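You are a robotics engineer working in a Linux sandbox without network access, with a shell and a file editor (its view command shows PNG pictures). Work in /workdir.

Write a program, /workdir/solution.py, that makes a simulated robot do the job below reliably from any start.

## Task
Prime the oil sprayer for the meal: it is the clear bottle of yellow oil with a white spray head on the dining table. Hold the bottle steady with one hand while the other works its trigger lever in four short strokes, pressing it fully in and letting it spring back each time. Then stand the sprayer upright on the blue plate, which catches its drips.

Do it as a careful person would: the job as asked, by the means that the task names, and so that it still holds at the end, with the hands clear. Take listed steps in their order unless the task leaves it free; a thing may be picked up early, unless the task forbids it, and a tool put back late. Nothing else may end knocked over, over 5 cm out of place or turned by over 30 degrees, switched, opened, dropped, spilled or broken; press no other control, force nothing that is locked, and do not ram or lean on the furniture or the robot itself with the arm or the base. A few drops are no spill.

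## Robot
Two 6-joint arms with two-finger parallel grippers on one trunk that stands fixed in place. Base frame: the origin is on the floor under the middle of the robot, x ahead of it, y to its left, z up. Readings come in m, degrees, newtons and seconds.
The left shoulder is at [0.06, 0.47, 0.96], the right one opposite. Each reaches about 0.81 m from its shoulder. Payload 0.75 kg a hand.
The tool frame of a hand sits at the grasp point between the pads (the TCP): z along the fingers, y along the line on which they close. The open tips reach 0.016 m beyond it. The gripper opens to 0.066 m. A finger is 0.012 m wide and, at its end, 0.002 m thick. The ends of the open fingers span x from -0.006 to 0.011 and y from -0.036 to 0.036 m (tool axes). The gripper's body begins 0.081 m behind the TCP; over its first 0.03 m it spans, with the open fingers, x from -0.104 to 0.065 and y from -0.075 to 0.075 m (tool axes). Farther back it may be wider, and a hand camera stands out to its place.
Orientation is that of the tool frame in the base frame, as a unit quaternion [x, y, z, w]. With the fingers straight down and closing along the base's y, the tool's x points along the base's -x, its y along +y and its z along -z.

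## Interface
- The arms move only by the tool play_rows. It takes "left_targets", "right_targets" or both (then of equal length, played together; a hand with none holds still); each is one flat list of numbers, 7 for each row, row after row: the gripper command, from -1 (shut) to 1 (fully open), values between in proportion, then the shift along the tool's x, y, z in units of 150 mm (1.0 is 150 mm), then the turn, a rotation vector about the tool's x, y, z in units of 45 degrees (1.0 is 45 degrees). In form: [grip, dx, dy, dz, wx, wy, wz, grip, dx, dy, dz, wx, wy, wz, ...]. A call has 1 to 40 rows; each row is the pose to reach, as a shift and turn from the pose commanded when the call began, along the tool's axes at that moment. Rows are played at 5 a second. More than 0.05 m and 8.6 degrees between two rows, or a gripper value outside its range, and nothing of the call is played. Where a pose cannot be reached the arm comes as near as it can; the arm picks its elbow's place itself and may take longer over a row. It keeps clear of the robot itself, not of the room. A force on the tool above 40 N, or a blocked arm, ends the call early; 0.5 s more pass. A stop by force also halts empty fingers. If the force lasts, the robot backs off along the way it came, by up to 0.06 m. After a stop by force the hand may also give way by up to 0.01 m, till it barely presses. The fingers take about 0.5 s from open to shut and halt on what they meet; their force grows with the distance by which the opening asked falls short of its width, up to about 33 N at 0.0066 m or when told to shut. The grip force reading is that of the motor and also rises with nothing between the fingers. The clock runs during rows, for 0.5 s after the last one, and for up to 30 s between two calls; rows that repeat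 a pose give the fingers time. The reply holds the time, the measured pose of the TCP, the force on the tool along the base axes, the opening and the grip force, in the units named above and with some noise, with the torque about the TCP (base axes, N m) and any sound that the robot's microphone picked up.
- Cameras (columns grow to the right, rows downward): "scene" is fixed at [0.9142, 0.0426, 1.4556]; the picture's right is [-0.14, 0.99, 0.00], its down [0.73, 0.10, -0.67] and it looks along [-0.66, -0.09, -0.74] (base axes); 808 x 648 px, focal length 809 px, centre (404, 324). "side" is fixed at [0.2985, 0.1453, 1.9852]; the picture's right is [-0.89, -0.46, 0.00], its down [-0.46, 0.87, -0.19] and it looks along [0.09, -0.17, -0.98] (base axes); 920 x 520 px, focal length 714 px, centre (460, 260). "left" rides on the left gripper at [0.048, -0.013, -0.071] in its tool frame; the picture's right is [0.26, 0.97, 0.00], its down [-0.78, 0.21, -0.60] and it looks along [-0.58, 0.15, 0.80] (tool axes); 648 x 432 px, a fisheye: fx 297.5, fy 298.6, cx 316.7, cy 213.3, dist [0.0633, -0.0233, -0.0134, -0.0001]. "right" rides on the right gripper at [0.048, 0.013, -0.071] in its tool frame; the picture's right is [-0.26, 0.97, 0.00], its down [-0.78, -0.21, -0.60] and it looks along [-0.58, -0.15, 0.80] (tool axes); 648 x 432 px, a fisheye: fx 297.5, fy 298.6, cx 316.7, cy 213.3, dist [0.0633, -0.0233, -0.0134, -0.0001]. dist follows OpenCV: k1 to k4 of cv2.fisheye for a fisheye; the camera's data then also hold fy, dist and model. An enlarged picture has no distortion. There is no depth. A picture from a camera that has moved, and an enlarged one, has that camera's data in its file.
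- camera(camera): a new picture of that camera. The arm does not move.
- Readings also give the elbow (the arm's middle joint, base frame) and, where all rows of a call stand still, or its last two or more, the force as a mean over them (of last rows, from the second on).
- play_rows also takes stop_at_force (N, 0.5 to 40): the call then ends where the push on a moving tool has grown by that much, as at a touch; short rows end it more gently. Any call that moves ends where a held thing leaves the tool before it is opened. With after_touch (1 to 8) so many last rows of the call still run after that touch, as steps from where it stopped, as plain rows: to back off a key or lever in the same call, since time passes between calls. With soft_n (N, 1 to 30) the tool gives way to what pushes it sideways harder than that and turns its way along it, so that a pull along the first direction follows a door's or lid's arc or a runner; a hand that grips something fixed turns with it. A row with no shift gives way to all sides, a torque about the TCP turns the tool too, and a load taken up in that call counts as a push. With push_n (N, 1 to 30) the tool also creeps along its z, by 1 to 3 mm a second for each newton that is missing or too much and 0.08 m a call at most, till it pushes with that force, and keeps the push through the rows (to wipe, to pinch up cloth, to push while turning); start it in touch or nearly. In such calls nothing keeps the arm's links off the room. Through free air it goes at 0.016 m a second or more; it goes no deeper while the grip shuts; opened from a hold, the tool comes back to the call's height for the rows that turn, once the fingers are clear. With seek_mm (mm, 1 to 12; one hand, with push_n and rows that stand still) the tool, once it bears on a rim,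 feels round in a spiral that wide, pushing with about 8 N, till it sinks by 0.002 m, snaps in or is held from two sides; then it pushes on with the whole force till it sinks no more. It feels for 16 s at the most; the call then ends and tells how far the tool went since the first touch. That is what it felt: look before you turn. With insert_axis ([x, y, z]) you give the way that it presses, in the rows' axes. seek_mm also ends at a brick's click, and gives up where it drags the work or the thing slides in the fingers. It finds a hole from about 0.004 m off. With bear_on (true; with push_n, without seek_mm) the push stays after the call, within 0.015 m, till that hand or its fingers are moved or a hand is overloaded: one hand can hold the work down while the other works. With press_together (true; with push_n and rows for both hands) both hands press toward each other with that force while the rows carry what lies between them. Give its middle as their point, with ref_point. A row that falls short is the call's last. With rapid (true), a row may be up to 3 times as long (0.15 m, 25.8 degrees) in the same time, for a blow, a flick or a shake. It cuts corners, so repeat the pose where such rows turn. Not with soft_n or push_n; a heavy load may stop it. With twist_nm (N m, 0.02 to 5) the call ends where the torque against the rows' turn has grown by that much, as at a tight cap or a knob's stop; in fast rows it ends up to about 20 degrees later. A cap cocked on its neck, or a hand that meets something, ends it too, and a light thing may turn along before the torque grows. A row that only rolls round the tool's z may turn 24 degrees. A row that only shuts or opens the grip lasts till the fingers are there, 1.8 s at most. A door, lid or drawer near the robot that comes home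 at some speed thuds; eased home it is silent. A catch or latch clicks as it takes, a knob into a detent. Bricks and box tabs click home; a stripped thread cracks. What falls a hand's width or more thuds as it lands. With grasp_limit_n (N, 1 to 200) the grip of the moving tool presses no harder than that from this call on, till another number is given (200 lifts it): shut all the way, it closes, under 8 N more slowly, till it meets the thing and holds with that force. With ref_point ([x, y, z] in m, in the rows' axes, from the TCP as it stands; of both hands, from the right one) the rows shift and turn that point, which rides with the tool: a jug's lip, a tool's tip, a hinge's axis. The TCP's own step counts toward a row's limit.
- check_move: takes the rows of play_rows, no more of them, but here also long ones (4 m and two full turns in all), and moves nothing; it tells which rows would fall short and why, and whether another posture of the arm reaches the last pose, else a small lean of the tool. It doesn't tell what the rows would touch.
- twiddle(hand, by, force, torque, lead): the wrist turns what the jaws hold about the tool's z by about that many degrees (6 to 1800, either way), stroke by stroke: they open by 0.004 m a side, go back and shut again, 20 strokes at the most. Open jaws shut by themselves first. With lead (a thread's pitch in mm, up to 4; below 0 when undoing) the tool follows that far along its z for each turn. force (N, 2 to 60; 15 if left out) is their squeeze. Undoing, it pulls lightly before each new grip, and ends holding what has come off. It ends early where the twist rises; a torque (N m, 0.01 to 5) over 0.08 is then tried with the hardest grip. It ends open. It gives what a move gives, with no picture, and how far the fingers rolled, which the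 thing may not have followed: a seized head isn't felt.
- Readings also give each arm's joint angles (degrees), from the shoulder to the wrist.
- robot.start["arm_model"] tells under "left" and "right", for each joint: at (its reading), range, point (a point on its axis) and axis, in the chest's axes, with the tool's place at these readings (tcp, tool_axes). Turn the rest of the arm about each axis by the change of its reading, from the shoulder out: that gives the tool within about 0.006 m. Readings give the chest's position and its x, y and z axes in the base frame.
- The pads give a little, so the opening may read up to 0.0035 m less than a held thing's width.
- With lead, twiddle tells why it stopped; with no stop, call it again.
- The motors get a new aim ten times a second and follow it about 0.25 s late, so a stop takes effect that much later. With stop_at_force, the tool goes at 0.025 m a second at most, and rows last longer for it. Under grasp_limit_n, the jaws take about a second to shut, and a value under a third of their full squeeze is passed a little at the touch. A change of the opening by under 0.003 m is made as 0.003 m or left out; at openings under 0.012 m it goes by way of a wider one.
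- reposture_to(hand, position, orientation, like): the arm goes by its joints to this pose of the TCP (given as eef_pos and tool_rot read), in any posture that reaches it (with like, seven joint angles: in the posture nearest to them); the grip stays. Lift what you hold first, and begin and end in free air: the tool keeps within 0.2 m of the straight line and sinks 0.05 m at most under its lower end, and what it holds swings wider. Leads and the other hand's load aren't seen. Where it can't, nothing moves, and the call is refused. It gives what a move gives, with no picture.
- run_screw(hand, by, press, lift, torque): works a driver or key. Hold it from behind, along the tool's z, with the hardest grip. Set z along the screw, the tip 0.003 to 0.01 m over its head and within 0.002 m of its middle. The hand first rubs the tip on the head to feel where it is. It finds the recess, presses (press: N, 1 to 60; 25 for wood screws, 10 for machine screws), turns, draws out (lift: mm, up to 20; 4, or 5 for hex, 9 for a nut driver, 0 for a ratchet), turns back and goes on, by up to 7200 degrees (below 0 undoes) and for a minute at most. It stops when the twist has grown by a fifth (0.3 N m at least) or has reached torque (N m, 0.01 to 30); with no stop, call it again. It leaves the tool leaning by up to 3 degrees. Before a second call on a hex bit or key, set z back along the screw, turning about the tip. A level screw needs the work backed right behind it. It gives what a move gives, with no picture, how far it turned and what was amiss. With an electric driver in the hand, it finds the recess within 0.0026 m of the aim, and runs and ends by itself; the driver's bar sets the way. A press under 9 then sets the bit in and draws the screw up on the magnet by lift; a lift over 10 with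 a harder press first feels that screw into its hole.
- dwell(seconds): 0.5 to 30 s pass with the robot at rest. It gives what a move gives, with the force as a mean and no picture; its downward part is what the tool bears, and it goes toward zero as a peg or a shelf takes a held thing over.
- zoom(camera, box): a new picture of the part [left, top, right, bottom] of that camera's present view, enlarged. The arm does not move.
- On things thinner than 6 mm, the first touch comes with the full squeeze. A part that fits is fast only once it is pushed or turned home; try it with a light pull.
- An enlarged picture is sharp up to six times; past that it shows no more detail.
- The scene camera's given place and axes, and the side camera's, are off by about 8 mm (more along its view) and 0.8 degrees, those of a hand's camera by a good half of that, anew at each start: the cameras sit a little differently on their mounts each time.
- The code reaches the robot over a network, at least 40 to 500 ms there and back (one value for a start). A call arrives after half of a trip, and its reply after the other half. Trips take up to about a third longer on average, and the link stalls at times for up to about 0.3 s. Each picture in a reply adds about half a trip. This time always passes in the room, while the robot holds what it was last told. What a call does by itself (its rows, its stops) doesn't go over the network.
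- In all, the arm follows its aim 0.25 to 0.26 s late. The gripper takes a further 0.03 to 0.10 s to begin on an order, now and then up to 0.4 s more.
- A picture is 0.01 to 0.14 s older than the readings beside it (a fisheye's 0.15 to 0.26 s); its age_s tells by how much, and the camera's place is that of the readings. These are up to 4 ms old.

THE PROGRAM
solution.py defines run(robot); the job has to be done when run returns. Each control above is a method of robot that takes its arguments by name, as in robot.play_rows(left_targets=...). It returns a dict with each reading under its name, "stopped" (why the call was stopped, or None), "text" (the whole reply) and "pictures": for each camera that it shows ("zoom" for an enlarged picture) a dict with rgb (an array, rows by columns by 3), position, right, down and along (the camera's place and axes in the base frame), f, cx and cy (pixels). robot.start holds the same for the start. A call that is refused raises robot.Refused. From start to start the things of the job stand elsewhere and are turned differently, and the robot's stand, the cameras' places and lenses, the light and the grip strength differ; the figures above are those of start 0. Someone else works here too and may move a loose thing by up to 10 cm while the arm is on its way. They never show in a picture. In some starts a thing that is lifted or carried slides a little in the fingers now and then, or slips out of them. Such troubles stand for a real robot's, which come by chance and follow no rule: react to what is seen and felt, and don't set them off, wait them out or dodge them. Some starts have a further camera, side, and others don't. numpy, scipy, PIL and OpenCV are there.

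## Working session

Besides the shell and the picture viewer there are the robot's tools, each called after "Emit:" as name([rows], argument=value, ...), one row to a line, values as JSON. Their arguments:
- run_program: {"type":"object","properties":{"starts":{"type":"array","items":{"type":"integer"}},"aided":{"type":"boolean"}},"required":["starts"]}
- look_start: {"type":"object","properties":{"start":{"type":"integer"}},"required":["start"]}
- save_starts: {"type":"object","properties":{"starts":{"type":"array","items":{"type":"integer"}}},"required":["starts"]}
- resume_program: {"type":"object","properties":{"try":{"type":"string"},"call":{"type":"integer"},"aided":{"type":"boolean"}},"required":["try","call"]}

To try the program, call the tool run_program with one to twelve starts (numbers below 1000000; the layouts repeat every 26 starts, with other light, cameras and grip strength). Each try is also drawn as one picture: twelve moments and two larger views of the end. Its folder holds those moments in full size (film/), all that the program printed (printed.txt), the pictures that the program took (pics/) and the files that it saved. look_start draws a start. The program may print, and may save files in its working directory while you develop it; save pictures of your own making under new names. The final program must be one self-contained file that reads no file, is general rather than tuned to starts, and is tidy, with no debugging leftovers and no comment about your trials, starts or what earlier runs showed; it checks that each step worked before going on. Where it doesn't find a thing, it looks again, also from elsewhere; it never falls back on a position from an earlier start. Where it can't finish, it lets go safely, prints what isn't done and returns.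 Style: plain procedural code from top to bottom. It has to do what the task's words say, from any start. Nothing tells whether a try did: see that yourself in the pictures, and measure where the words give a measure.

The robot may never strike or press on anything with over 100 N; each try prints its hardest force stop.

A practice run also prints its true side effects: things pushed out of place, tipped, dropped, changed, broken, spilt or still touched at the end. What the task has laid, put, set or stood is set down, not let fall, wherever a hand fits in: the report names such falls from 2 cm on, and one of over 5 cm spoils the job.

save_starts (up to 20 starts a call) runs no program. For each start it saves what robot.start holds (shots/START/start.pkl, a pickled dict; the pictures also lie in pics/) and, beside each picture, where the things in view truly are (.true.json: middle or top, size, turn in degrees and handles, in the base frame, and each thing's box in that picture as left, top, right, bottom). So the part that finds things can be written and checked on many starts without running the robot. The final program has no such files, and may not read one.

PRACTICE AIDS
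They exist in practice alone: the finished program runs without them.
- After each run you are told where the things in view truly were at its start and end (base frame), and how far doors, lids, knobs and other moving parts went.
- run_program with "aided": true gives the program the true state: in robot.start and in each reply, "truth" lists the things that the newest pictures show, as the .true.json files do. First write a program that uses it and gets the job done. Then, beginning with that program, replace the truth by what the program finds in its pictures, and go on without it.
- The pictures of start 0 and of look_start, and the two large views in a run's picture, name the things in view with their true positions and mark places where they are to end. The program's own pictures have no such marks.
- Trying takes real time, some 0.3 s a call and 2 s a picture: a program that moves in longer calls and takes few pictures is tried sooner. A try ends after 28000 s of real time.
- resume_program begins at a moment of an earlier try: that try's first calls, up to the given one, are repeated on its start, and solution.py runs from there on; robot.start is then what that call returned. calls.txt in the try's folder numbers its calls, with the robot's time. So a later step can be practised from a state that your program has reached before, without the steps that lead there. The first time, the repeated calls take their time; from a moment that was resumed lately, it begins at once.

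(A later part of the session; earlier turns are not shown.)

```bash
cd /workdir; cat src/20_motion.py src/30_plan.py
```

```text
# ---------------------------------------------------------------- the arms

def aim(direction, pitch):
    """Tool axes for fingers that point along an azimuth, pitch degrees below level, camera underneath."""
    return turn("z", direction) @ turn("y", 90 + pitch)


def forward(hand, joints):
    """Tool pose for the angles of base, shoulder, elbow and the three wrist joints."""
    base, shoulder, elbow, twist, bend, roll = joints
    upper = turn("z", base) @ turn("y", shoulder)
    fore = upper @ turn("y", elbow)
    tool = fore @ turn("ZYZ", [twist, bend, roll])
    return SHOULDER[hand] + upper @ UPPER_ARM + FOREARM * fore[:, 2] + HAND * tool[:, 2], tool


def inverse(hand, tcp, tool):
    """Joint angles for a tool pose, with the elbow up and the wrist bent upward, as work at the table needs."""
    wrist = tcp - HAND * tool[:, 2] - SHOULDER[hand]
    stretch, upper = np.linalg.norm(wrist), np.linalg.norm(UPPER_ARM)
    slope = np.degrees(np.arccos(wrist[2] / stretch))

    def corner(near, far):
        return np.degrees(np.arccos(np.clip((near ** 2 + stretch ** 2 - far ** 2) / (2 * near * stretch), -1, 1)))

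    shoulder = slope - corner(upper, FOREARM) - np.degrees(np.arcsin(UPPER_ARM[0] / upper))
    fore = slope + corner(FOREARM, upper)
    rest = (turn("z", azimuth(wrist)) @ turn("y", fore)).T @ tool
    return np.array([azimuth(wrist), shoulder, fore - shoulder, azimuth(-rest[:, 2]),
                     -np.degrees(np.arccos(np.clip(rest[2, 2], -1, 1))), azimuth(rest[2] * [1, -1, 0])])


def stretch_of(hand, pose):
    return np.linalg.norm(pose[0] - HAND * pose[1][:, 2] - SHOULDER[hand])


def raised(hand, pose):
    """Joint angles that have the wrist as at a pose, but high above everything on the table, with the elbow bent."""
    joints, place = inverse(hand, *pose), pose[0] + CLEARANCE * UP
    place -= max(stretch_of(hand, (place, pose[1])) - EASY_STRETCH, 0) * heading(joints[0])
    return np.append(inverse(hand, place, pose[1])[:3], joints[3:])


def burden(hand, pose):
    """A measure of the weight on the shoulder. Not far above HARDEST_LIFT, it can hold the bottle but not raise it."""
    tcp, wrist = (np.linalg.norm((pose[0] - back * pose[1][:, 2] - SHOULDER[hand])[:2]) for back in (0, HAND))
    return (turn("y", inverse(hand, *pose)[1]) @ UPPER_ARM)[0] + wrist + 2 * tcp


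def call(job, name, **arguments):
    reply = getattr(job.robot, name)(**arguments)
    if "left_eef_pos" in reply:
        job.readings = reply
    return reply


def pose_of(job, hand):
    return (np.array(job.readings[hand + "_eef_pos"]),
            Rotation.from_quat(job.readings[hand + "_tool_rot"]).as_matrix())


def joints_of(job, hand):
    return inverse(hand, *pose_of(job, hand))


def rotation_vector(matrix):
    return Rotation.from_matrix(matrix).as_rotvec()


def pose_error(job, hand, goal):
    """The shift and the turn (rotation vector) that would take a hand to a goal pose."""
    tcp, tool = pose_of(job, hand)
    return np.array([goal[0] - tcp, rotation_vector(goal[1] @ tool.T)])


def push_lead(hand, joints, force, offset=(0, 0, 0)):
    """How far each joint must be led, in degrees, for the tool to exert a force at an offset along its axes."""
    places = [tcp + tool @ offset for tcp, tool in
              (forward(hand, joints + np.degrees(step)) for step in 1e-4 * np.eye(7, 6))]
    return GIVE * ((places[:6] - places[6]) @ force) / 1e-4


def sag(job, hand, joints):
    """The lead with which an arm stays at these joint angles under its own weight and its load."""
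    return SAG + job.trim[hand] + push_lead(hand, joints, WEIGHT * UP * (hand == job.holder))


def travel(job, hand, joints, halvings=2):
    """Swing an arm through free air to the given joint angles, in shorter legs if one is refused."""
    lead = SAG + np.clip(SLACK_GAIN * (joints - joints_of(job, hand)), -SLACK, SLACK)
    tcp, tool = forward(hand, joints + lead)
    try:
        reply = call(job, "reposture_to", hand=hand, position=tcp.tolist(),
                     orientation=Rotation.from_matrix(tool).as_quat().tolist(),
                     like=np.insert(joints * MIRROR[hand], 2, 0).tolist())
    except job.robot.Refused as refusal:
        if not halvings:
            raise Trouble(f"the {hand} arm finds no way: {refusal}") from refusal
        halfway = (np.delete(job.readings[hand + "_joint angles"], 2) * MIRROR[hand] + joints) / 2
        for leg in (halfway, joints):
            travel(job, hand, leg, halvings - 1)
        return
    job.lead[hand], job.trim[hand] = lead, np.zeros(6)
    if reply["stopped"]:
        raise Trouble(f"the {hand} arm was stopped on its way: {reply['stopped']}")


def descend(job, hand, pose):
    """Take a hand from up high to a pose near the table, coming down from straight above."""
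    travel(job, hand, raised(hand, pose))
    job.low[hand] = True
    travel(job, hand, inverse(hand, *pose))


def play(job, aims, **options):
    """Take arms through lists of joint aims, the first of which is the one that they have now."""
    targets = {}
    for hand, (start, *rest) in aims.items():
        origin, axes = forward(hand, start)
        poses = (forward(hand, joints) for joints in rest)
        steps = [np.append((tcp - origin) @ axes, rotation_vector(axes.T @ tool)) for tcp, tool in poses]
        targets[hand + "_targets"] = np.insert(steps / ROW_UNITS, 0, job.grip[hand], 1).ravel().tolist()
    stopped = call(job, "play_rows", **targets, **options)["stopped"]
    for hand in aims:
        joints = joints_of(job, hand)
        balance = sag(job, hand, joints)
        job.lead[hand] = balance + np.clip(aims[hand][-1] - joints - balance, -SLACK, SLACK) * (not stopped)
    return stopped


def drive(job, hand, goal, speed, **options):
    """Play one straight move and return why it was stopped, if it was.

    Friction leaves every joint some slack: each is led by that much the way it has to go, and let go at the end.
    """
    (tcp, tool), (shift, twist) = pose_of(job, hand), pose_error(job, hand, goal)
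    rows = int(np.clip(np.ceil(5 * (np.linalg.norm(shift) + 0.3 * np.linalg.norm(twist)) / speed), 2, 36))
    joints = joints_of(job, hand)
    aims = [joints + job.lead[hand]]
    slack = job.lead[hand] - sag(job, hand, joints)
    for phase in np.linspace(0, 1, rows + 1)[1:]:
        part = phase - 0.1 * np.sin(2 * np.pi * phase)
        before, joints = joints, inverse(hand, tcp + part * shift, spin(part * twist) @ tool)
        slack = np.clip(slack + SLACK_GAIN * (joints - before), -SLACK, SLACK)
        aims.append(joints + sag(job, hand, joints) + slack)
    return play(job, {hand: aims + [aims[-1]] * 3 + [aims[-1] - slack]}, **options)


def settle(job, hand):
    """Aim an arm at where it is, so that it presses on nothing and its joints have no slack taken up."""
    try:
        travel(job, hand, joints_of(job, hand), 0)
    except Trouble:
        drive(job, hand, pose_of(job, hand), 0.02)


def overburdened(job, hand):
    return hand == job.holder and burden(hand, pose_of(job, hand)) > HARDEST_LIFT


def spare_shoulder(job, hand, goal):
    """The goal, turned about the upright if that saves an overburdened shoulder from having to rise."""
    base, shoulder = joints_of(job, hand)[:2]
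    outward = np.sign(wrap(azimuth(goal[1][:, 2]) - base))
    for angle in np.arange(0, 45, 0.5) * overburdened(job, hand):
        eased = goal[0], turn("z", outward * angle) @ goal[1]
        if inverse(hand, *eased)[1] > shoulder:
            return eased
    return goal


def move(job, hand, goal, speed, tolerance):
    """Move in a straight line and correct until the readings show the hand at its goal, or its load slipping.

    What shoulder and elbow fall short by is put down to gravity and kept as a trim for the moves that follow.
    """
    opening = job.readings[hand + "_opening"]
    for _ in range(5):
        goal = spare_shoulder(job, hand, goal)
        if np.linalg.norm(pose_error(job, hand, goal) * [[1], [0.1]], axis=1).max() < tolerance:
            return
        stopped = drive(job, hand, goal, speed)
        if stopped:
            raise Trouble(f"a move of the {hand} hand was stopped: {stopped}")
        if hand == job.holder and abs(job.readings[hand + "_opening"] - opening) > 0.004:
            return
        shortfall = (inverse(hand, *goal) - joints_of(job, hand)) * (SAG != 0)
        job.trim[hand] = np.clip(job.trim[hand] + 0.6 * shortfall, -1.5, 1.5)
    if np.linalg.norm(pose_error(job, hand, goal)[0]) > tolerance + 0.006:
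        raise Trouble(f"the {hand} hand does not get to its goal")


def set_grip(job, hand, grip):
    job.grip[hand] = grip
    call(job, "play_rows", **{hand + "_targets": [grip, 0, 0, 0, 0, 0, 0] * 4})


# ---------------------------------------------------------------- planning

def hold_pose(foot, direction, standoff=0.0):
    """The tool pose for a grasp round the glass from the side, or for a place short of it."""
    return foot + GRASP_HEIGHT * UP - standoff * heading(direction), aim(direction, GRASP_PITCH)


def backed_off(pose, rise):
    """The pose from which a hand takes its first look, before it goes in to a working pose."""
    direction = azimuth(pose[1][:, 2])
    return pose[0] + rise * UP - LOOK_DISTANCE * heading(direction), aim(direction, LOOK_PITCH)


def trigger_tip(sprayer):
    return sprayer["foot"] + sprayer["axes"] @ PRESS_POINT


def press_pose(sprayer, skew, standoff=0.0):
    """The tool pose that has the side of the fingers ready before the trigger, or a place short of it.

    skew is the angle from the holding hand's direction to the nozzle. Whatever it is, the two hands face
    each other, so that the push goes straight onto a holding finger and does not tip the bottle between the pads.
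    """
    side = np.sign(skew)
    axes = sprayer["axes"] @ turn("z", 90 * side - skew)
    return (trigger_tip(sprayer) + axes @ [READY_GAP, side * (PRESS_OVERLAP - standoff), 0],
            axes @ turn("y", PRESS_ROLL) @ aim(side * (90 + FINGER_WEDGE), PRESS_PITCH))


def viewing_pose(hand, sprayer, skew, standoff=0.115):
    """The press pose, moved back and aside so that the hand's camera has the sprayer between the open fingers."""
    place, attitude = press_pose(sprayer, skew, standoff)
    aside = 0.08 * np.sign(skew) - 0.016 * SIDE[hand]
    return place + aside * attitude[:, 1] - 0.02 * UP, attitude


def strain(hand, pose):
    """A cost that grows as an arm nears its limits or a straight wrist, and is infinite beyond them."""
    stretch = stretch_of(hand, pose)
    _, shoulder, _, twist, bend, _ = inverse(hand, *pose)
    excess = np.array([1 - (LONGEST_STRETCH - stretch) / 0.07, (0.3 - stretch) / 0.1, (shoulder - 50) / 13,
                       (abs(twist) - 115) / 35, (-bend - 70) / 30, (bend + 24) / 8])
    return np.inf if excess.max() > 1 else (np.maximum(excess, 0) ** 2).sum()


def hold_cost(scene, hand, foot, direction, standoff=0.0, easy=EASY_LIFT):
    """The cost of holding the bottle at a spot, with room for the hand to come and go by standoff."""
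    trail = foot - np.arange(0.04, 0.13 + standoff, 0.02)[:, None] * heading(direction)
    room = np.linalg.norm((scene.obstacles[:, None] - trail)[..., :2], axis=2).min(initial=1) - OBSTACLE_RADIUS
    if room < 0.03 or trail[-1, 0] < PLATFORM_FRONT + 0.02:
        return np.inf
    pose = hold_pose(foot, direction)
    return max(strain(hand, pose), strain(hand, backed_off(pose, 0.02)) if standoff else 0) \
        + 2 * (max(0.08 - room, 0) / 0.04) ** 2 + (max(burden(hand, pose) - easy, 0) / 0.05) ** 2


def grasp_costs(scene, hand, foot, easy=EASY_LIFT):
    return np.array([hold_cost(scene, hand, foot, direction, 0.1, easy) for direction in DIRECTIONS])


def way_clear(scene, hand, start, end):
    """Whether the held bottle can go straight from one (foot, direction) to another."""
    return all(np.isfinite(hold_cost(scene, hand, start[0] + part * (end[0] - start[0]),
                                     start[1] + part * (end[1] - start[1])))
               for part in np.linspace(0.15, 0.85, 6))


def leverage(foot, direction):
    """The longer of the lever arms that a push in a direction has about the arms' base joints."""
    return max(abs(np.cross(foot - shoulder, heading(direction))[2]) for shoulder in SHOULDER.values())


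def spare_spots(scene):
    """Where the bottle can stand beside the plate: on bare table, or on the way to where it was found."""
    way = (scene.home - scene.plate) * [1, 1, 0]
    spots = [*scene.room, *(scene.plate + away * unit(way) for away in np.arange(0.015, np.linalg.norm(way) + 0.02, 0.03))]
    return [spot for spot in spots if np.linalg.norm(spot - scene.plate) > PLATE_RADIUS + 0.055]


def choose_station(scene, hand, skew):
    """The cheapest (cost, foot, direction) at which one hand holds the bottle for the other to press.

    skew is the angle from the holding hand's direction to the nozzle.
    """
    stations = []
    for foot in (scene.plate, scene.plate + 0.02 * heading(azimuth(SHOULDER[hand] - scene.plate)), *spare_spots(scene)):
        for direction in -SIDE[hand] * np.arange(50, 131, 2.5):
            sprayer = upright(foot + HOVER * UP, direction + skew)
            poses = press_pose(sprayer, skew), backed_off(viewing_pose(OTHER[hand], sprayer, skew, 0), -0.01)
            cost = hold_cost(scene, hand, foot, direction, easy=HARDEST_LIFT) + 5 * np.linalg.norm(foot - scene.plate) \
                + (max(leverage(foot, direction + 90) - 0.44, 0) / 0.04) ** 2 \
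                + max(strain(OTHER[hand], pose) for pose in poses)
            stations.append((cost, foot, direction))
    return min(stations, key=lambda station: station[0])


def choose_placing(scene, hand, direction):
    """The cheapest (cost, foot, direction) with which a hand that points in a direction stands the bottle on the plate."""
    costs = grasp_costs(scene, hand, scene.plate, EASY_LOWERING) + np.abs(DIRECTIONS - direction) / 100
    return costs.min(), scene.plate, DIRECTIONS[costs.argmin()]


def plan_grasp(scene, primed, tried):
    """The next grasp: the one that finishes the job or, failing that, one that stands the bottle handier.

    To be primed, the bottle has to be held with its trigger to one side of the hand.
    What remains to be done is costed for each spot (first axis) and each way the nozzle may point (second axis).
    A grasp costs more if it has the trigger over a finger, and more each time that it has been tried at this spot.
    """
    nozzles, nozzle = np.arange(0, 360, 5), round(scene.nozzle / 5) % 72
    skews = (nozzles[:, None] - DIRECTIONS) // 5 % 72
    snags = SNAG_COST * (np.abs(np.abs(wrap(nozzles[skews])) - 130) < 23)
    spots = [scene.foot, *spare_spots(scene)]
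    costs = {hand: np.array([grasp_costs(scene, hand, spot) for spot in spots]) for hand in SIDE}
    for hand, direction, foot in tried:
        costs[hand][0] += 0.7 * (np.abs(DIRECTIONS - direction) < 12) * (np.linalg.norm(foot - scene.foot) < 0.04)
    remaining = np.full((len(spots), len(nozzles)), np.inf)
    options = []
    for hand in SIDE:
        placing = choose_placing(scene, hand, -90 * SIDE[hand])
        for skew in (90, -90):
            cost, foot, direction = (0, *placing[1:]) if primed else choose_station(scene, hand, skew)
            askew = wrap(nozzles[skews] - skew) * (not primed)
            total = cost + placing[0] + costs[hand][:, None] + snags \
                + np.where(np.abs(askew) > 7, np.inf, (askew / 8) ** 2)
            remaining = np.minimum(remaining, total.min(2))
            options += [(value, hand, grasp, foot, direction, True) for grasp, value in zip(DIRECTIONS, total[0, nozzle])]
    for _ in range(3):
        onward = REGRASP_COST + maximum_filter1d(remaining, 3, mode="wrap")
        leaving = {hand: costs[hand][:, None] + onward[:, (nozzles[:, None] + DIRECTIONS) // 5 % 72] for hand in SIDE}
        for hand in SIDE:
            remaining = np.minimum(remaining, (costs[hand][:, None] + snags + leaving[hand].min((0, 2))[skews]).min(2))
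    for hand in SIDE:
        for spot, ending in zip(spots, leaving[hand]):
            total = (costs[hand][0] + snags[nozzle])[:, None] + ending[skews[nozzle]] \
                + np.abs(DIRECTIONS - DIRECTIONS[:, None]) / 200 + np.linalg.norm(spot - scene.foot)
            options += [(total[i, k], hand, DIRECTIONS[i], spot, DIRECTIONS[k], False) for i, k in np.argwhere(total < np.inf)]
    for cost, hand, grasp, foot, direction, final in sorted(options, key=lambda option: option[0]):
        if cost < np.inf and way_clear(scene, hand, (scene.foot, grasp), (foot, direction)):
            return SimpleNamespace(hand=hand, grasp=grasp, foot=foot, direction=direction, final=final, cost=cost)
    raise Trouble("no hand can take the sprayer where it stands")
```

```bash
cd /workdir; sed -n 1,330p src/40_job.py
```

```text
# ---------------------------------------------------------------- surveying the table

def look(job, camera):
    view = make_view(call(job, "camera", camera=camera)["pictures"][camera], job.gains[camera])
    if camera not in SIDE:
        return view
    return mounted(view, job.mounts[camera], *pose_of(job, camera), job.readings[camera + "_opening"])


def park(job, hand, lookout):
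    joints = lookout * MIRROR[hand]
    if np.linalg.norm(pose_error(job, hand, forward(hand, joints))) > 0.05:
        travel(job, hand, joints)


def slide_to_level(view, foot, level):
    """Where a bottle's foot is, given its height: one picture tells little of its distance."""
    ray = foot - view["eye"]
    return foot + ray * (level - foot[2]) / ray[2]


def glance(job, camera):
    """A new view, and the sprayer in it if it shows."""
    view = look(job, camera)
    fit = search_sprayer(view, TABLE, 2 + 5 * (camera in SIDE))
    return SimpleNamespace(view=view, fit=fit, fixed=camera == "scene",
                           foot=fit and slide_to_level(view, fit["foot"], TABLE))


def glance_from(job, lookout):
    for hand in ("right", "left"):
        park(job, hand, lookout)
    return [glance(job, hand) for hand in ("right", "left")]


def gather_obstacles(views, rough_views, foot, plate):
    """The obstacles in all views. Those whose place is only roughly known add just what the others have missed."""
    found = np.concatenate([search_obstacles(view, foot, plate) for view in views])
    for view in rough_views:
        spots = search_obstacles(view, foot, plate)
        gaps = np.linalg.norm(spots[:, None] - np.vstack([found, foot]), axis=2).min(1)
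        found = np.vstack([found, spots[gaps > 0.14]])
    return found


def survey(job):
    """Find the sprayer, its nozzle, the plate and the obstacles, looking from more places if need be.

    A hand's camera is centimetres off from afar, so the views are shifted to agree on the sprayer's place,
    with the scene camera if it sees it. Returns None if the sprayer or the plate is not in sight.
    """
    glances = glance_from(job, NEAR_LOOKOUT)
    for lookout in LOOKOUTS:
        glances += glance_from(job, lookout) + [glance(job, "scene")]
        sightings = [seen for seen in glances if seen.fit]
        if not sightings:
            continue
        groups = [[other for other in sightings if np.linalg.norm(other.foot - seen.foot) < 0.11] for seen in sightings]
        agreeing = max(groups, key=lambda group: sum(credit(seen.fit) for seen in group))
        agreeing.sort(key=lambda seen: (seen.fixed, credit(seen.fit)), reverse=True)
        views = [dict(seen.view, eye=seen.view["eye"] + agreeing[0].foot - seen.foot) for seen in agreeing]
        plate = next((middle for middle in map(search_plate, views) if middle is not None), None)
        scores = sum(nozzle_scores(seen.view, seen.fit) for seen in agreeing)
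        if job.scene:
            scores += nozzle_guess(job.scene.nozzle, 15)
        nozzle = NOZZLE_ANGLES[scores.argmax()]
        lead = scores.max() - scores[np.abs(wrap(NOZZLE_ANGLES - nozzle)) > 30].max()
        sure = agreeing[0].fixed and (lead > 2 or job.strokes == STROKES)
        if plate is not None and (sure or lookout is LOOKOUTS[-1]):
            foot = agreeing[0].foot
            if np.linalg.norm(foot - plate) < 0.07:
                foot = slide_to_level(views[0], foot, TABLE + PLATE_FLOOR)
            obstacles = gather_obstacles(views, [seen.view for seen in glances if not seen.fit], foot, plate)
            return SimpleNamespace(foot=foot, nozzle=nozzle, plate=plate, fixed=agreeing[0].fixed, obstacles=obstacles,
                                   home=job.scene.home if job.scene else foot, room=search_room(views, foot, plate))
    return None


# ---------------------------------------------------------------- holding the bottle

def direction_of(job, hand):
    return azimuth(pose_of(job, hand)[1][:, 2])


def held_sprayer(job):
    """The pose of the held bottle by the holding arm's readings."""
    tcp, tool = pose_of(job, job.holder)
    return {"foot": tcp + tool @ job.held["foot"], "axes": tool @ job.held["axes"], "pressed": 0.0}


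def held_foot(job):
    """Where the held bottle's foot is in the survey's frame."""
    return held_sprayer(job)["foot"] - job.shift


def held_skew(job):
    """The angle from the holding hand's direction to the nozzle."""
    return wrap(azimuth(held_sprayer(job)["axes"][:, 0]) - direction_of(job, job.holder))


def round_glass(job):
    """Whether the holding fingers are as far apart as the glass is wide."""
    return abs(job.readings[job.holder + "_opening"] - HELD_OPENING) < 0.005


def remember_hold(job, sprayer):
    tcp, tool = pose_of(job, job.holder)
    job.held = {"foot": (sprayer["foot"] - tcp) @ tool, "axes": tool.T @ sprayer["axes"]}


def seat(sprayer, tcp):
    """How high a hand is on the bottle, and the way from the hand to the bottle's axis."""
    height = (tcp - sprayer["foot"]) @ sprayer["axes"][:, 2]
    return height, sprayer["foot"] + height * sprayer["axes"][:, 2] - tcp


def measure_hold(job):
    """See how the bottle sits in the hand; returns the view.

    A fit counts only if it has the bottle between the fingers at a height where it is as wide as their opening.
    """
    view, expected = look(job, job.holder), held_sprayer(job)
    (tcp, tool), axis = pose_of(job, job.holder), expected["axes"][:, 2]
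    opening = job.readings[job.holder + "_opening"]
    low, high = GLASS_GRIPS if opening > HELD_OPENING - 0.007 else NECK_GRIPS
    if seat(expected, tcp)[0] < low:
        expected["foot"] = tcp - (low + 0.012) * axis
        remember_hold(job, expected)

    def worth(fit):
        height, offset = seat(fit, tcp)
        possible = low < height < high and np.linalg.norm(offset) < 0.025 and abs(offset @ tool[:, 1]) < 0.006
        return possible * merit(fit) - 0.5 * np.linalg.norm(fit["axes"][:, 2] - axis)

    sprayer = fit_sprayer(view, expected, (0.01, 0.01, 0.03), 14)
    if worth(sprayer) < FAIR_MERIT or not round_glass(job):
        slid = dict(expected, foot=tcp - (high - 0.022) * axis)
        fits = [fit_sprayer(view, slid, (0.015, 0.015, 0.022), 22, lower) for lower in ("oil", "neck")]
        sprayer = max([sprayer, *fits], key=lambda fit: worth(fit) + 0.15 * (fit is sprayer))
    if worth(sprayer) < WEAK_MERIT - 0.05 or opening < HEAD_RADIUS:
        raise Trouble("the bottle is not seen between the fingers")
    remember_hold(job, sprayer)
    return view


def grip_is_firm(job):
    """Whether the bottle still sits where the fingers closed on it."""
    axis = job.held["axes"][:, 2]
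    return (round_glass(job) and np.linalg.norm(job.held["foot"] + GRASP_HEIGHT * axis) < 0.012
            and axis @ aim(0, GRASP_PITCH)[2] > np.cos(np.radians(12)))


def has_moved(job):
    """Whether the scene camera now sees the sprayer somewhere else than it did in the survey."""
    view = look(job, "scene")
    fit = job.scene.fixed and search_sprayer(view, TABLE, 2)
    return bool(fit) and np.linalg.norm(slide_to_level(view, fit["foot"], job.scene.foot[2]) - job.scene.foot) > 0.025


def grasp(job, hand, direction):
    """Close a hand round the glass, steering by its own camera. The open fingers clear it by 3 mm."""
    sprayer = upright(job.scene.foot, job.scene.nozzle)
    descend(job, hand, backed_off(hold_pose(sprayer["foot"], direction), 0.02))
    if has_moved(job):
        raise Trouble("the sprayer has been moved")
    standoff, scores = LOOK_DISTANCE, nozzle_guess(job.scene.nozzle, 10)
    for _ in range(10):
        view = look(job, hand)
        sprayer = fit_sprayer(view, sprayer, 0.008 + 2.6 * standoff ** 2, 4 + 20 * standoff)
        if merit(sprayer) < (GOOD_MERIT if standoff else WEAK_MERIT):
            raise Trouble("the sprayer is not where it was")
        scores += nozzle_scores(view, sprayer)
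        if standoff == LOOK_DISTANCE:
            sprayer["foot"][2] = max(sprayer["foot"][2], TABLE - 0.01)
        lean = spin(np.cross(UP, sprayer["axes"][:, 2]))
        place, attitude = hold_pose(np.zeros(3), direction, standoff)
        offset = pose_error(job, hand, (sprayer["foot"] + lean @ place, attitude))[0] @ attitude
        if standoff > 0.05 or (np.abs(offset) < [0.005, 0.0015 if standoff else 0.004, 0.005]).all():
            if not standoff:
                break
            standoff = next(nearer for nearer in (0.08, 0.033, 0.0) if nearer < standoff)
        place, attitude = hold_pose(np.zeros(3), direction, standoff)
        goal = sprayer["foot"] + lean @ place, lean @ attitude
        drive(job, hand, goal, 0.04 + standoff / 2)
        move(job, hand, goal, 0.04, 0.004)
    else:
        raise Trouble("the fingers do not get round the bottle")
    set_grip(job, hand, -1)
    job.holder = hand
    job.shift = sprayer["foot"] - job.scene.foot
    job.plumb = sprayer["axes"][:, 2], direction
    remember_hold(job, pointed(sprayer, NOZZLE_ANGLES[scores.argmax()]))
    measure_hold(job)
    if not grip_is_firm(job):
        raise Trouble("the bottle sits badly between the fingers")


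def carry_pose(job, foot, direction):
    """The tool pose that has the held bottle upright, with its foot at a place of the survey's frame.

    What stood upright at the grasp leans a little by the arm's readings; part of that error turns with the hand.
    """
    attitude, (plumb, grasped) = aim(direction, GRASP_PITCH), job.plumb
    plumb = unit(plumb + turn("z", direction - grasped) @ plumb)
    attitude = spin(np.cross(attitude @ job.held["axes"][:, 2], plumb)) @ attitude
    return foot + job.shift - attitude @ job.held["foot"], attitude


def can_stand(job, shift=0):
    """Whether there is level ground under the held bottle, or so far beside it, and not the rim of the plate."""
    return not 0.035 < np.linalg.norm(on_table(held_foot(job) + shift) - job.scene.plate) < PLATE_RADIUS + 0.04


def draw_in(job):
    """Slide a bottle that stands too far out to be lifted a little way toward the shoulder."""
    hand = job.holder
    for _ in range(4):
        inward = -0.015 * heading(joints_of(job, hand)[0])
        if not (overburdened(job, hand) and can_stand(job, inward) and grip_is_firm(job)):
            return
        tcp, tool = pose_of(job, hand)
        drive(job, hand, (tcp + inward + 0.002 * UP, tool), 0.03)
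        measure_hold(job)


def carry(job, foot, direction):
    """Lift the bottle and take it over a spot in short legs, checking the hold after each."""
    hand = job.holder
    start, facing = on_table(held_foot(job)), direction_of(job, hand)
    legs = int(np.ceil(max(np.linalg.norm(foot - start) / LEG, abs(direction - facing) / 30, 1)))
    aloft = held_foot(job)[2] > TABLE + HOVER / 2
    for part in np.linspace(0, 1, legs + 1)[int(aloft):]:
        waypoint = start + part * (foot - start)
        crossing = part < 1 and 0.035 < np.linalg.norm(waypoint - job.scene.plate) < PLATE_RADIUS + 0.07
        waypoint[2] = TABLE + HOVER + 0.007 * crossing
        for _ in range(3):
            move(job, hand, carry_pose(job, waypoint, facing + part * (direction - facing)), 0.06, 0.005)
            measure_hold(job)
            if not grip_is_firm(job) and can_stand(job):
                raise Trouble("the bottle has slid in the fingers")
            if held_foot(job)[2] > TABLE + HOVER - 0.01:
                break
        else:
            raise Trouble("the bottle does not stay up")


def sight_held(job):
    """For each view, its line of sight and how far the held bottle is seen from its supposed place beside the plate.

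    The scene camera also tells of the plate's place when the holding hand hides the bottle.
    """
    hand, foot = OTHER[job.holder], held_foot(job)
    sights = {}
    for camera, lookout in [("scene", LOOKOUTS[0])] + [(hand, lookout) for lookout in LOOKOUTS]:
        park(job, hand, lookout)
        view = look(job, camera)
        plate, fit = search_plate(view), search_sprayer(view, foot[2], 5 + 5 * (camera in SIDE))
        found = fit and np.linalg.norm(fit["foot"] - foot) < 0.12
        if plate is not None and (found or (camera == "scene" and job.scene.fixed)):
            seen = slide_to_level(view, fit["foot"], foot[2]) if found else foot
            sights[camera] = unit(seen - view["eye"]), (seen - plate) - (foot - job.scene.plate)
        if hand in sights:
            break
    return sights.values()


def check_place(job):
    """Correct the supposed places of the held bottle and the plate by a look; returns by how much.

    A view counts only across its line of sight, and the arm's readings count as much as a view.
    What all views put down as too far off for an error of these readings is a move of the plate.
    """
    sights = sight_held(job)
    least = min((miss for _, miss in sights), key=np.linalg.norm, default=np.zeros(3))
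    if np.linalg.norm(least) > 0.04:
        job.scene.plate = job.scene.plate - least
        return np.linalg.norm(least)
    weight, pull = np.eye(3), np.zeros(3)
    for ray, miss in sights:
        across = np.eye(3) - np.outer(ray, ray)
        weight, pull = weight + across, pull + across @ miss
    drift = np.linalg.solve(weight, pull) * [1, 1, 0]
    job.shift = job.shift - drift
    return np.linalg.norm(drift)


def bring(job, choose, tolerance):
    """Carry the bottle to the place that choose names, until a look shows it there and the plate where it was."""
    for _ in range(4):
        cost, foot, direction = choose()
        if not np.isfinite(cost):
            raise Trouble("the holding hand does not reach the place where the bottle has to go")
        carry(job, foot, direction)
        if check_place(job) < tolerance:
            return


def bring_over_plate(job):
    bring(job, lambda: choose_placing(job.scene, job.holder, direction_of(job, job.holder)), 0.015)


def straighten(job):
    """Turn the hand so that a bottle that has tipped between the pads hangs upright again."""
    hand = job.holder
    for _ in range(3):
        measure_hold(job)
        foot = held_foot(job)
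        goal = carry_pose(job, np.append(foot[:2], max(foot[2], TABLE + 0.02)), direction_of(job, hand))
        if np.linalg.norm(pose_error(job, hand, goal)[1]) < np.radians(4):
            return
        move(job, hand, goal, 0.04, 0.005)


def set_down(job):
    """Lower the bottle in short steps until something bears it."""
    hand = job.holder
    goal, tool = pose_of(job, hand)
    for _ in range(18):
        before, goal = pose_of(job, hand)[0][2], goal - 0.01 * UP
        drive(job, hand, (goal, tool), 0.02)
        height = pose_of(job, hand)[0][2]
        if (before - height < 0.003 and height - goal[2] > 0.017) or job.readings[hand + "_opening"] < HEAD_RADIUS:
            return
    raise Trouble("the bottle finds nothing to stand on")


def watch(job, hand, sprayer, pulled=(0, 0, 0)):
    """The standing bottle as an open hand sees it now, or else as it was. It may have followed the hand's last pull."""
```

```bash
cd /workdir; sed -n 331,600p src/40_job.py; cat dev/log.py
```

```text
    view, guess = look(job, hand), dict(sprayer, foot=sprayer["foot"] + np.multiply(pulled, 0.4))
    reach = 0.01 + 0.4 * np.linalg.norm(pulled)
    fit = max((fit_sprayer(view, guess, reach, 8, lower) for lower in ("oil", "neck")), key=merit)
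    return fit if merit(fit) > WEAK_MERIT else sprayer


def centre(job, hand, sprayer):
    """Centre an open hand on the bottle, which may have settled against a finger."""
    for _ in range(3):
        tcp, tool = pose_of(job, hand)
        aside = seat(sprayer, tcp)[1] @ tool[:, 1]
        if abs(aside) < 0.0015:
            break
        drive(job, hand, (tcp + np.clip(aside, -0.005, 0.005) * tool[:, 1], tool), 0.02)
        sprayer = watch(job, hand, sprayer)
    return sprayer


def unhook(job, hand, sprayer):
    """Lower an open hand that may have caught the trigger. Where it meets the top of the glass, it backs off."""
    for _ in range(6):
        sprayer = centre(job, hand, sprayer)
        tcp, tool = pose_of(job, hand)
        if tcp[2] - job.shift[2] < TABLE + GRASP_HEIGHT - 0.005:
            break
        drive(job, hand, (tcp - 0.015 * UP, tool), 0.02)
        reached = pose_of(job, hand)[0]
        if tcp[2] - reached[2] < 0.009:
            drive(job, hand, (reached + 0.006 * UP, tool), 0.02)
        sprayer = watch(job, hand, sprayer)
    return sprayer


def release(job):
    """Take the pressure off the bottle, open the hand and draw it back until the bottle is seen to stand clear."""
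    with suppress(Trouble):
        measure_hold(job)
    hand, sprayer = job.holder, held_sprayer(job)
    job.holder, job.scene.nozzle = None, azimuth(sprayer["axes"][:, 0])
    settle(job, hand)
    set_grip(job, hand, 1)
    stood = sprayer = centre(job, hand, watch(job, hand, sprayer))
    along = heading(direction_of(job, hand))
    pull = -0.025 * along
    for _ in range(8):
        tcp, tool = pose_of(job, hand)
        if seat(sprayer, tcp)[1] @ along > WAY_BACK - 0.003:
            return
        move(job, hand, (tcp + pull, tool), 0.05, 0.012)
        before, sprayer = sprayer, watch(job, hand, sprayer, pull)
        if sprayer is before or (seat(stood, tcp)[1] - seat(sprayer, tcp)[1]) @ along > 0.012:
            sprayer = unhook(job, hand, sprayer)


def rise(job, hand):
    """Raise an empty hand clear of the table and open it."""
    travel(job, hand, raised(hand, pose_of(job, hand)))
    job.low[hand] = False
    if job.grip[hand] < 1:
        set_grip(job, hand, 1)


def withdraw(job, hand):
    """Draw an empty hand back along its fingers and raise it. One that has worked the trigger first steps aside."""
    tcp, tool = pose_of(job, hand)
    if job.holder:
        tcp = tcp + 0.015 * held_sprayer(job)["axes"][:, 0]
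        drive(job, hand, (tcp, tool), 0.05)
    move(job, hand, (tcp - WAY_BACK * heading(direction_of(job, hand)), tool), 0.05, 0.015)
    rise(job, hand)


def let_go(job):
    """Stand the bottle on level ground, if it is held, and take both hands away from the table."""
    holder = job.holder
    for hand in SIDE:
        if job.low[hand] and hand != holder:
            withdraw(job, hand)
    if not holder:
        return
    if not can_stand(job):
        with suppress(Trouble):
            bring_over_plate(job)
    if job.readings[holder + "_opening"] > HEAD_RADIUS:
        with suppress(Trouble):
            straighten(job)
        set_down(job)
    release(job)
    rise(job, holder)


# ---------------------------------------------------------------- working the trigger

def trigger_angle(job):
    """How far the trigger is pressed, in degrees, as the holding hand's camera sees it."""
    view = measure_hold(job)
    sprayer = fit_trigger(view, held_sprayer(job))
    if sprayer["quality"].get("trigger", 0) < 0.3:
        raise Trouble("the holding hand does not see the trigger")
    remember_hold(job, sprayer)
    return sprayer["pressed"]


def sight_trigger(job, hand, skew):
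    """Bring the free hand to where its camera shows the held sprayer well; returns the sprayer as seen from there.

    If the trigger turns out to be too far for that arm, the holding hand brings it nearer.
    """
    sprayer = upright(held_foot(job), azimuth(held_sprayer(job)["axes"][:, 0]))
    descend(job, hand, backed_off(viewing_pose(hand, sprayer, skew, 0), -0.01))
    for near in range(6):
        view = look(job, hand)
        fits = [fit_sprayer(view, sprayer, 0.03 if near else 0.06, 9, lower) for lower in ("oil", "neck")]
        seen = max((refine_sprayer(view, fit, list(CUES), (0.004, 3, 1, 0.01), [4, 3, 2, 2]) for fit in fits), key=merit)
        if merit(seen) < SURE_MERIT:
            break
        surprise = trigger_tip(seen) - trigger_tip(sprayer)
        sprayer["foot"] += surprise
        excess = stretch_of(hand, press_pose(sprayer, skew)) - LONGEST_STRETCH
        if excess > 0.003:
            nearer = -(excess + 0.005) * heading(inverse(hand, *press_pose(sprayer, skew))[0])
            carry(job, on_table(held_foot(job)) + nearer, direction_of(job, job.holder))
            sprayer["foot"] += nearer
        elif near and np.linalg.norm(surprise) < 0.012:
            return seen
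        move(job, hand, viewing_pose(hand, sprayer, skew), 0.08, 0.004)
    raise Trouble("the free hand does not find the trigger")


def approach_trigger(job, hand, skew):
    """Close the free hand and line it up with the trigger; returns the pose to press from.

    The bottle hangs upright, so a lean that it seems to have is an error in the hand's readings,
    and the way to the trigger is turned back by as much.
    """
    sprayer = sight_trigger(job, hand, skew)
    way = trigger_tip(sprayer) - pose_of(job, hand)[0]
    sprayer["foot"] += spin(np.cross(sprayer["axes"][:, 2], UP)) @ way - way
    set_grip(job, hand, -1)
    move(job, hand, press_pose(sprayer, skew, 0.055), 0.08, 0.004)
    return press_pose(sprayer, skew)


def stroke(job, hand, side):
    """Press the trigger ever harder until it is seen at its stop or goes no farther, and let it spring back.

    The pressing hand swings about its wrist while both arms brace against the force. Shoulders and elbows leave
    part of it to their friction, which keeps the force that the robot reckons from its motors under its limit.
    """
    holder, (tcp, tool) = job.holder, pose_of(job, hand)
    outward, axis = side * pose_of(job, holder)[1][:, 1], held_sprayer(job)["axes"][:, 2]
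    joints = {name: joints_of(job, name) for name in SIDE}
    brace = {hand: push_lead(hand, joints[hand], -outward),
             holder: push_lead(holder, joints[holder], outward, trigger_tip(job.held))}
    now = rest = {name: joints[name] + job.lead[name] for name in SIDE}
    angles = {}
    try:
        while True:
            swung = spin(side * (READY_GAP - 0.002 + 0.0006 * job.push) / HAND * axis) @ tool
            leads = {name: job.push * brace[name] for name in SIDE}
            aims = {name: rest[name] + leads[name] - np.clip(leads[name], -UNBRACED, UNBRACED) for name in SIDE}
            aims[hand] += inverse(hand, tcp + HAND * (swung - tool)[:, 2], swung) - joints[hand]
            stopped = play(job, {name: np.linspace(now[name], aims[name], 5) for name in SIDE})
            now = {name: joints_of(job, name) + job.lead[name] for name in SIDE} if stopped else aims
            angles[job.push] = trigger_angle(job)
            angle = max(angles.values())
            enough = next(push for push in angles if angles[push] > angle - 0.6)
            alike = [push for push in angles if push >= enough and angles[push] > angle - 1.5]
            if len(alike) > 1 and angle > TRIGGER_IN - 1.5 * (len(alike) > 2):
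                job.fully_in, job.push = min(angle - 0.6, job.fully_in), enough
            last_try = stopped or job.push >= HARDEST_PUSH or not grip_is_firm(job)
            if angle > job.fully_in or (last_try and angle > TRIGGER_IN - bool(stopped)):
                job.strokes += 1
                return
            if stopped:
                return
            if last_try or (angle < TRIGGER_OUT / 2 and job.push > 12):
                raise Trouble("the trigger does not go fully in")
            step = np.clip(0.03 * job.push * (20 - angle), 2 if job.push > 14 else 4, 4.5)
            job.push = min(job.push + step, HARDEST_PUSH)
    finally:
        play(job, {name: np.linspace(now[name], rest[name], 5) for name in SIDE})


def prime(job):
    """Work the trigger until the sprayer has had all its strokes."""
    hand, skew = OTHER[job.holder], held_skew(job)
    place, attitude = approach_trigger(job, hand, skew)
    place -= trigger_tip(held_sprayer(job))
    job.fully_in, job.push = TRIGGER_STOP, LIGHTEST_PUSH
    for _ in range(STROKES + 3):
        if trigger_angle(job) > TRIGGER_OUT:
            raise Trouble("the trigger has not sprung back")
        if job.strokes == STROKES:
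            withdraw(job, hand)
            return
        if not grip_is_firm(job):
            raise Trouble("the bottle has slid in the fingers")
        move(job, hand, (place + trigger_tip(held_sprayer(job)), attitude), 0.08, 0.003)
        settle(job, hand)
        stroke(job, hand, np.sign(skew))
    raise Trouble("the strokes keep being stopped")


# ---------------------------------------------------------------- the job

def begin(robot):
    job = SimpleNamespace(robot=robot, readings=robot.start, scene=None, holder=None,
                          strokes=0, tried=[], fruitless=0,
                          grip=dict.fromkeys(SIDE, 1), low=dict.fromkeys(SIDE, False),
                          lead=dict.fromkeys(SIDE, np.zeros(6)), trim=dict.fromkeys(SIDE, np.zeros(6)))
    pictures = robot.start["pictures"]
    job.gains = {camera: colour_gains(pictures[camera]["rgb"]) for camera in ("scene", *SIDE)}
    job.mounts = {hand: calibrate_mount(make_view(pictures[hand], job.gains[hand]), *pose_of(job, hand),
                                        robot.start[hand + "_opening"]) for hand in SIDE}
    return job


def handle_sprayer(job):
    """Take the sprayer and finish the job with it, or else bring it where it stands handier for the next grasp."""
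    plan = plan_grasp(job.scene, job.strokes == STROKES, job.tried)
    job.tried.append((plan.hand, plan.grasp, job.scene.foot))
    job.fruitless += 1
    grasp(job, plan.hand, plan.grasp)
    job.fruitless = 0
    draw_in(job)
    if not plan.final:
        bring(job, lambda: (0, plan.foot, plan.direction), 0.02)
        return
    if job.strokes < STROKES:
        skew = held_skew(job)
        if abs(abs(skew) - 90) > GREATEST_SKEW:
            raise Trouble("the trigger does not point to the side of the holding hand")
        bring(job, lambda: choose_station(job.scene, plan.hand, skew), 0.025)
        prime(job)
    bring_over_plate(job)


def run(robot):
    job = begin(robot)
    for attempt in range(ATTEMPTS + 1):
        placed = False
        try:
            let_go(job)
            scene = survey(job) or survey(job)
            placed = scene is not None and np.linalg.norm(scene.foot - scene.plate) < 0.035
            if placed and job.strokes == STROKES:
                print("The sprayer is primed and stands on the blue plate.")
                return
            if not scene or attempt >= ATTEMPTS - 1 or job.fruitless == FRUITLESS_GRASPS:
                break
            job.scene = scene
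            handle_sprayer(job)
        except (Trouble, robot.Refused) as trouble:
            print(f"Starting again: {trouble}")
    if job.strokes < STROKES:
        print(f"Not done: {STROKES - job.strokes} of the {STROKES} strokes are missing.")
    if not placed:
        print("Not done: the sprayer is not seen standing on the blue plate.")


# ======== dev logging
import pickle, time as _time, traceback
np.set_printoptions(suppress=True,linewidth=200)
LOG=open('log.txt','w'); DATA=[]; TRUTH={}; STACK=[]
_print=print
def log(*a): LOG.write('  '*len(STACK)+' '.join(map(str,a))+'\n'); LOG.flush()
def print(*a): log('PRINT',*a); _print(*a)
def tr():
    o=TRUTH.get('oil sprayer')
    if not o: return ''
    a=np.radians(o['yaw']); return f"[true ({o['centre'][0]+0.004*np.cos(a):.3f},{o['centre'][1]+0.004*np.sin(a):.3f},{o['foot_top_z'][0]:.3f}) nz {wrap(o['yaw']+180):.0f} tilt {o.get('tilt')} trig {TRUTH.get('oil sprayer trigger',{}).get('now')}]"
_call=call; NCALL=[0]
def call(job,name,**k):
    r=_call(job,name,**k); NCALL[0]+=1
    TRUTH.update({t['name']:t for t in r.get('truth',[])})
    if r.get('stopped'): log('STOPPED',name,r['stopped'],'|',r.get('text','')[:300])
    if name=='camera':
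        pic=dict(r['pictures'][k['camera']]); cv2.imwrite(f'd{len(DATA):03d}.png',pic.pop('rgb')[:,:,::-1],[cv2.IMWRITE_PNG_COMPRESSION,1]); log(f'pic {len(DATA)}',k['camera']) if 0 else None
        DATA.append(dict(n=NCALL[0],tag='/'.join(STACK),cam=k['camera'],pic=pic,readings={a:b for a,b in job.readings.items() if a not in('pictures','arm_model')},truth=dict(TRUTH),held=getattr(job,'held',None),holder=getattr(job,'holder',None),gains=job.gains,mounts=job.mounts))
    else:
        t=r.get('text','')
        for l in t.split('\n'):
            if 'out of reach' in l: log('REACH',l)
        if 'sound' in t.lower() or 'microphone' in t.lower(): log('SOUND',[l for l in t.split('\n') if 'sound' in l.lower() or 'microphone' in l.lower()])
    return r
def _wrap(name,after=None):
    f=globals()[name]
    def g(*a,**k):
        log(f'>{name} #{NCALL[0]}',*[np.round(x,3) if isinstance(x,(np.ndarray,float)) else x for x in a if isinstance(x,(str,int,float,np.ndarray,np.integer))]); STACK.append(name)
        try: r=f(*a,**k)
        except Trouble as e: raise
        finally: STACK.pop()
        if after: log(f'<{name}',after(r,*a))
        return r
    globals()[name]=g
def _after(name,after):
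    f=globals()[name]
    def g(*a,**k):
        r=f(*a,**k); log(name,after(r,*a,**k)); return r
    globals()[name]=g
def ps(p): return f'[{len(DATA)-1}] None' if p is None else f"[{len(DATA)-1}] foot {np.round(p['foot'],4)} lean {np.round(np.degrees(p['axes'][:2,2]),1)} nz {azimuth(p['axes'][:,0]):.1f} q {([round(float(v),2) for v in p.get('quality',{}).values()])}"
def hs(job,h): return f"{h[0]} {np.round(job.readings[h+'_eef_pos'],3)} F{np.round(job.readings[h+'_force']).astype(int)} o{job.readings[h+'_opening']}"
def inh(job): 
    a=job.held['axes']; return f"grip point in tool {np.round((job.held['foot']+GRASP_HEIGHT*a[:,2])*1e3,1)} axis {np.round(np.degrees(a[:,2]),1)} nozzle {np.degrees(np.arctan2(a[1,0],a[2,0])):.1f}"
_after('drive',lambda r,job,h,g,*a,**k:f"{hs(job,h)} err {np.round(-pose_error(job,h,g)[0]*1e3,1)} {np.round(-np.degrees(pose_error(job,h,g)[1]),1)} t{job.readings['t']} {tr()}")
_after('travel',lambda r,job,h,g,*a:f"{hs(job,h)} err {np.round(-pose_error(job,h,forward(h,g))[0]*1e3,1)} q{job.readings[h+'_joint angles']} t{job.readings['t']}")
_after('set_grip',lambda r,job,h,g:f"{hs(job,h)} {tr()}")
_after('search_sprayer',lambda r,*a:ps(r))
_fit=fit_sprayer
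def fit_sprayer(*a):
    r=_fit(*a); DATA[-1].setdefault('fits',[]).append(dict(start=a[1],args=a[2:],result=r))
    if 'survey' not in STACK and 'check_place' not in STACK and ('prime' not in STACK or 'approach_trigger' in STACK or merit(r)<2.1): log('fit',ps(r))
    return r
_after('search_plate',lambda r,*a:f"{None if r is None else np.round(r,3)} 0.99 true {TRUTH.get('side plate',{}).get('centre')}")
_after('plan_grasp',lambda r,*a:str(r).replace('np.float64','').replace('np.int64',''))
_after('trigger_angle',lambda r,job:f"{r} {inh(job)} {tr()} [{len(DATA)-1}] push {job.push:.1f} F {[np.round(np.linalg.norm(job.readings[h+'_force'])) .item() for h in SIDE]} o{job.readings[job.holder+'_opening']} ")
_mh=measure_hold
def measure_hold(job):
    r=_mh(job)
    if 'prime' not in STACK: log('hold',inh(job),f"z{held_foot(job)[2]:.3f}",tr())
    return r
_dr=drive; JOINTS=[]
def drive(job,h,g,*a,**k):
    q0=joints_of(job,h); trim=job.trim[h].copy(); r=_dr(job,h,g,*a,**k)
    JOINTS.append(dict(hand=h,q0=q0,goal=inverse(h,*g),q=joints_of(job,h),trim=trim,holder=job.holder==h,tag='/'.join(STACK)))
    return r

_wrap('survey',lambda s,job:'None' if not s else f"foot {np.round(s.foot,3)} nz {s.nozzle} plate {np.round(s.plate,3)} obst {len(s.obstacles)} {tr()}")
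_wrap('grasp',lambda r,job,*a:f"{inh(job)} shift {np.round(job.shift,3)} {tr()}")
_wrap('approach_trigger',lambda r,*a:np.round(r[0],4))
for n in ('carry','prime','set_down','straighten','withdraw','stroke','release','unhook'): _wrap(n)
_run=run
def run(robot):
    TRUTH.update({t['name']:t for t in robot.start.get('truth',[])}); t0=_time.process_time()
    try: _run(robot)
    except Exception as e: log(traceback.format_exc()); _print('EXC',repr(e)[:200])
    log('END calls',NCALL[0],'cpu',round(_time.process_time()-t0,1),tr())
    pickle.dump(DATA,open('data.pkl','wb')); pickle.dump(JOINTS,open('joints.pkl','wb'))
_wrap('draw_in')
_wrap('check_place',lambda r,job:f"{r:.3f} believed {np.round((held_foot(job)-job.scene.plate)[:2]*1e3)} {tr()} plate {TRUTH.get('side plate',{}).get('centre')}")
_after('sight_held',lambda r,job:[(np.round(a,2),np.round(b[:2]*1e3)) for a,b in r])
_ss=spare_shoulder
def spare_shoulder(job,h,g):
    r=_ss(job,h,g)
    if overburdened(job,h): log('burden',round(burden(h,pose_of(job,h)),3),'eased',round(wrap(azimuth(r[1][:,2])-azimuth(g[1][:,2])),1),'shoulder',joints_of(job,h)[1].round(1),'->',inverse(h,*r)[1].round(1))
    return r
_after('has_moved',lambda r,job:r)
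_after('sight_trigger',lambda r,*a:ps(r))
_wrap('rise',lambda r,*a:tr())
```

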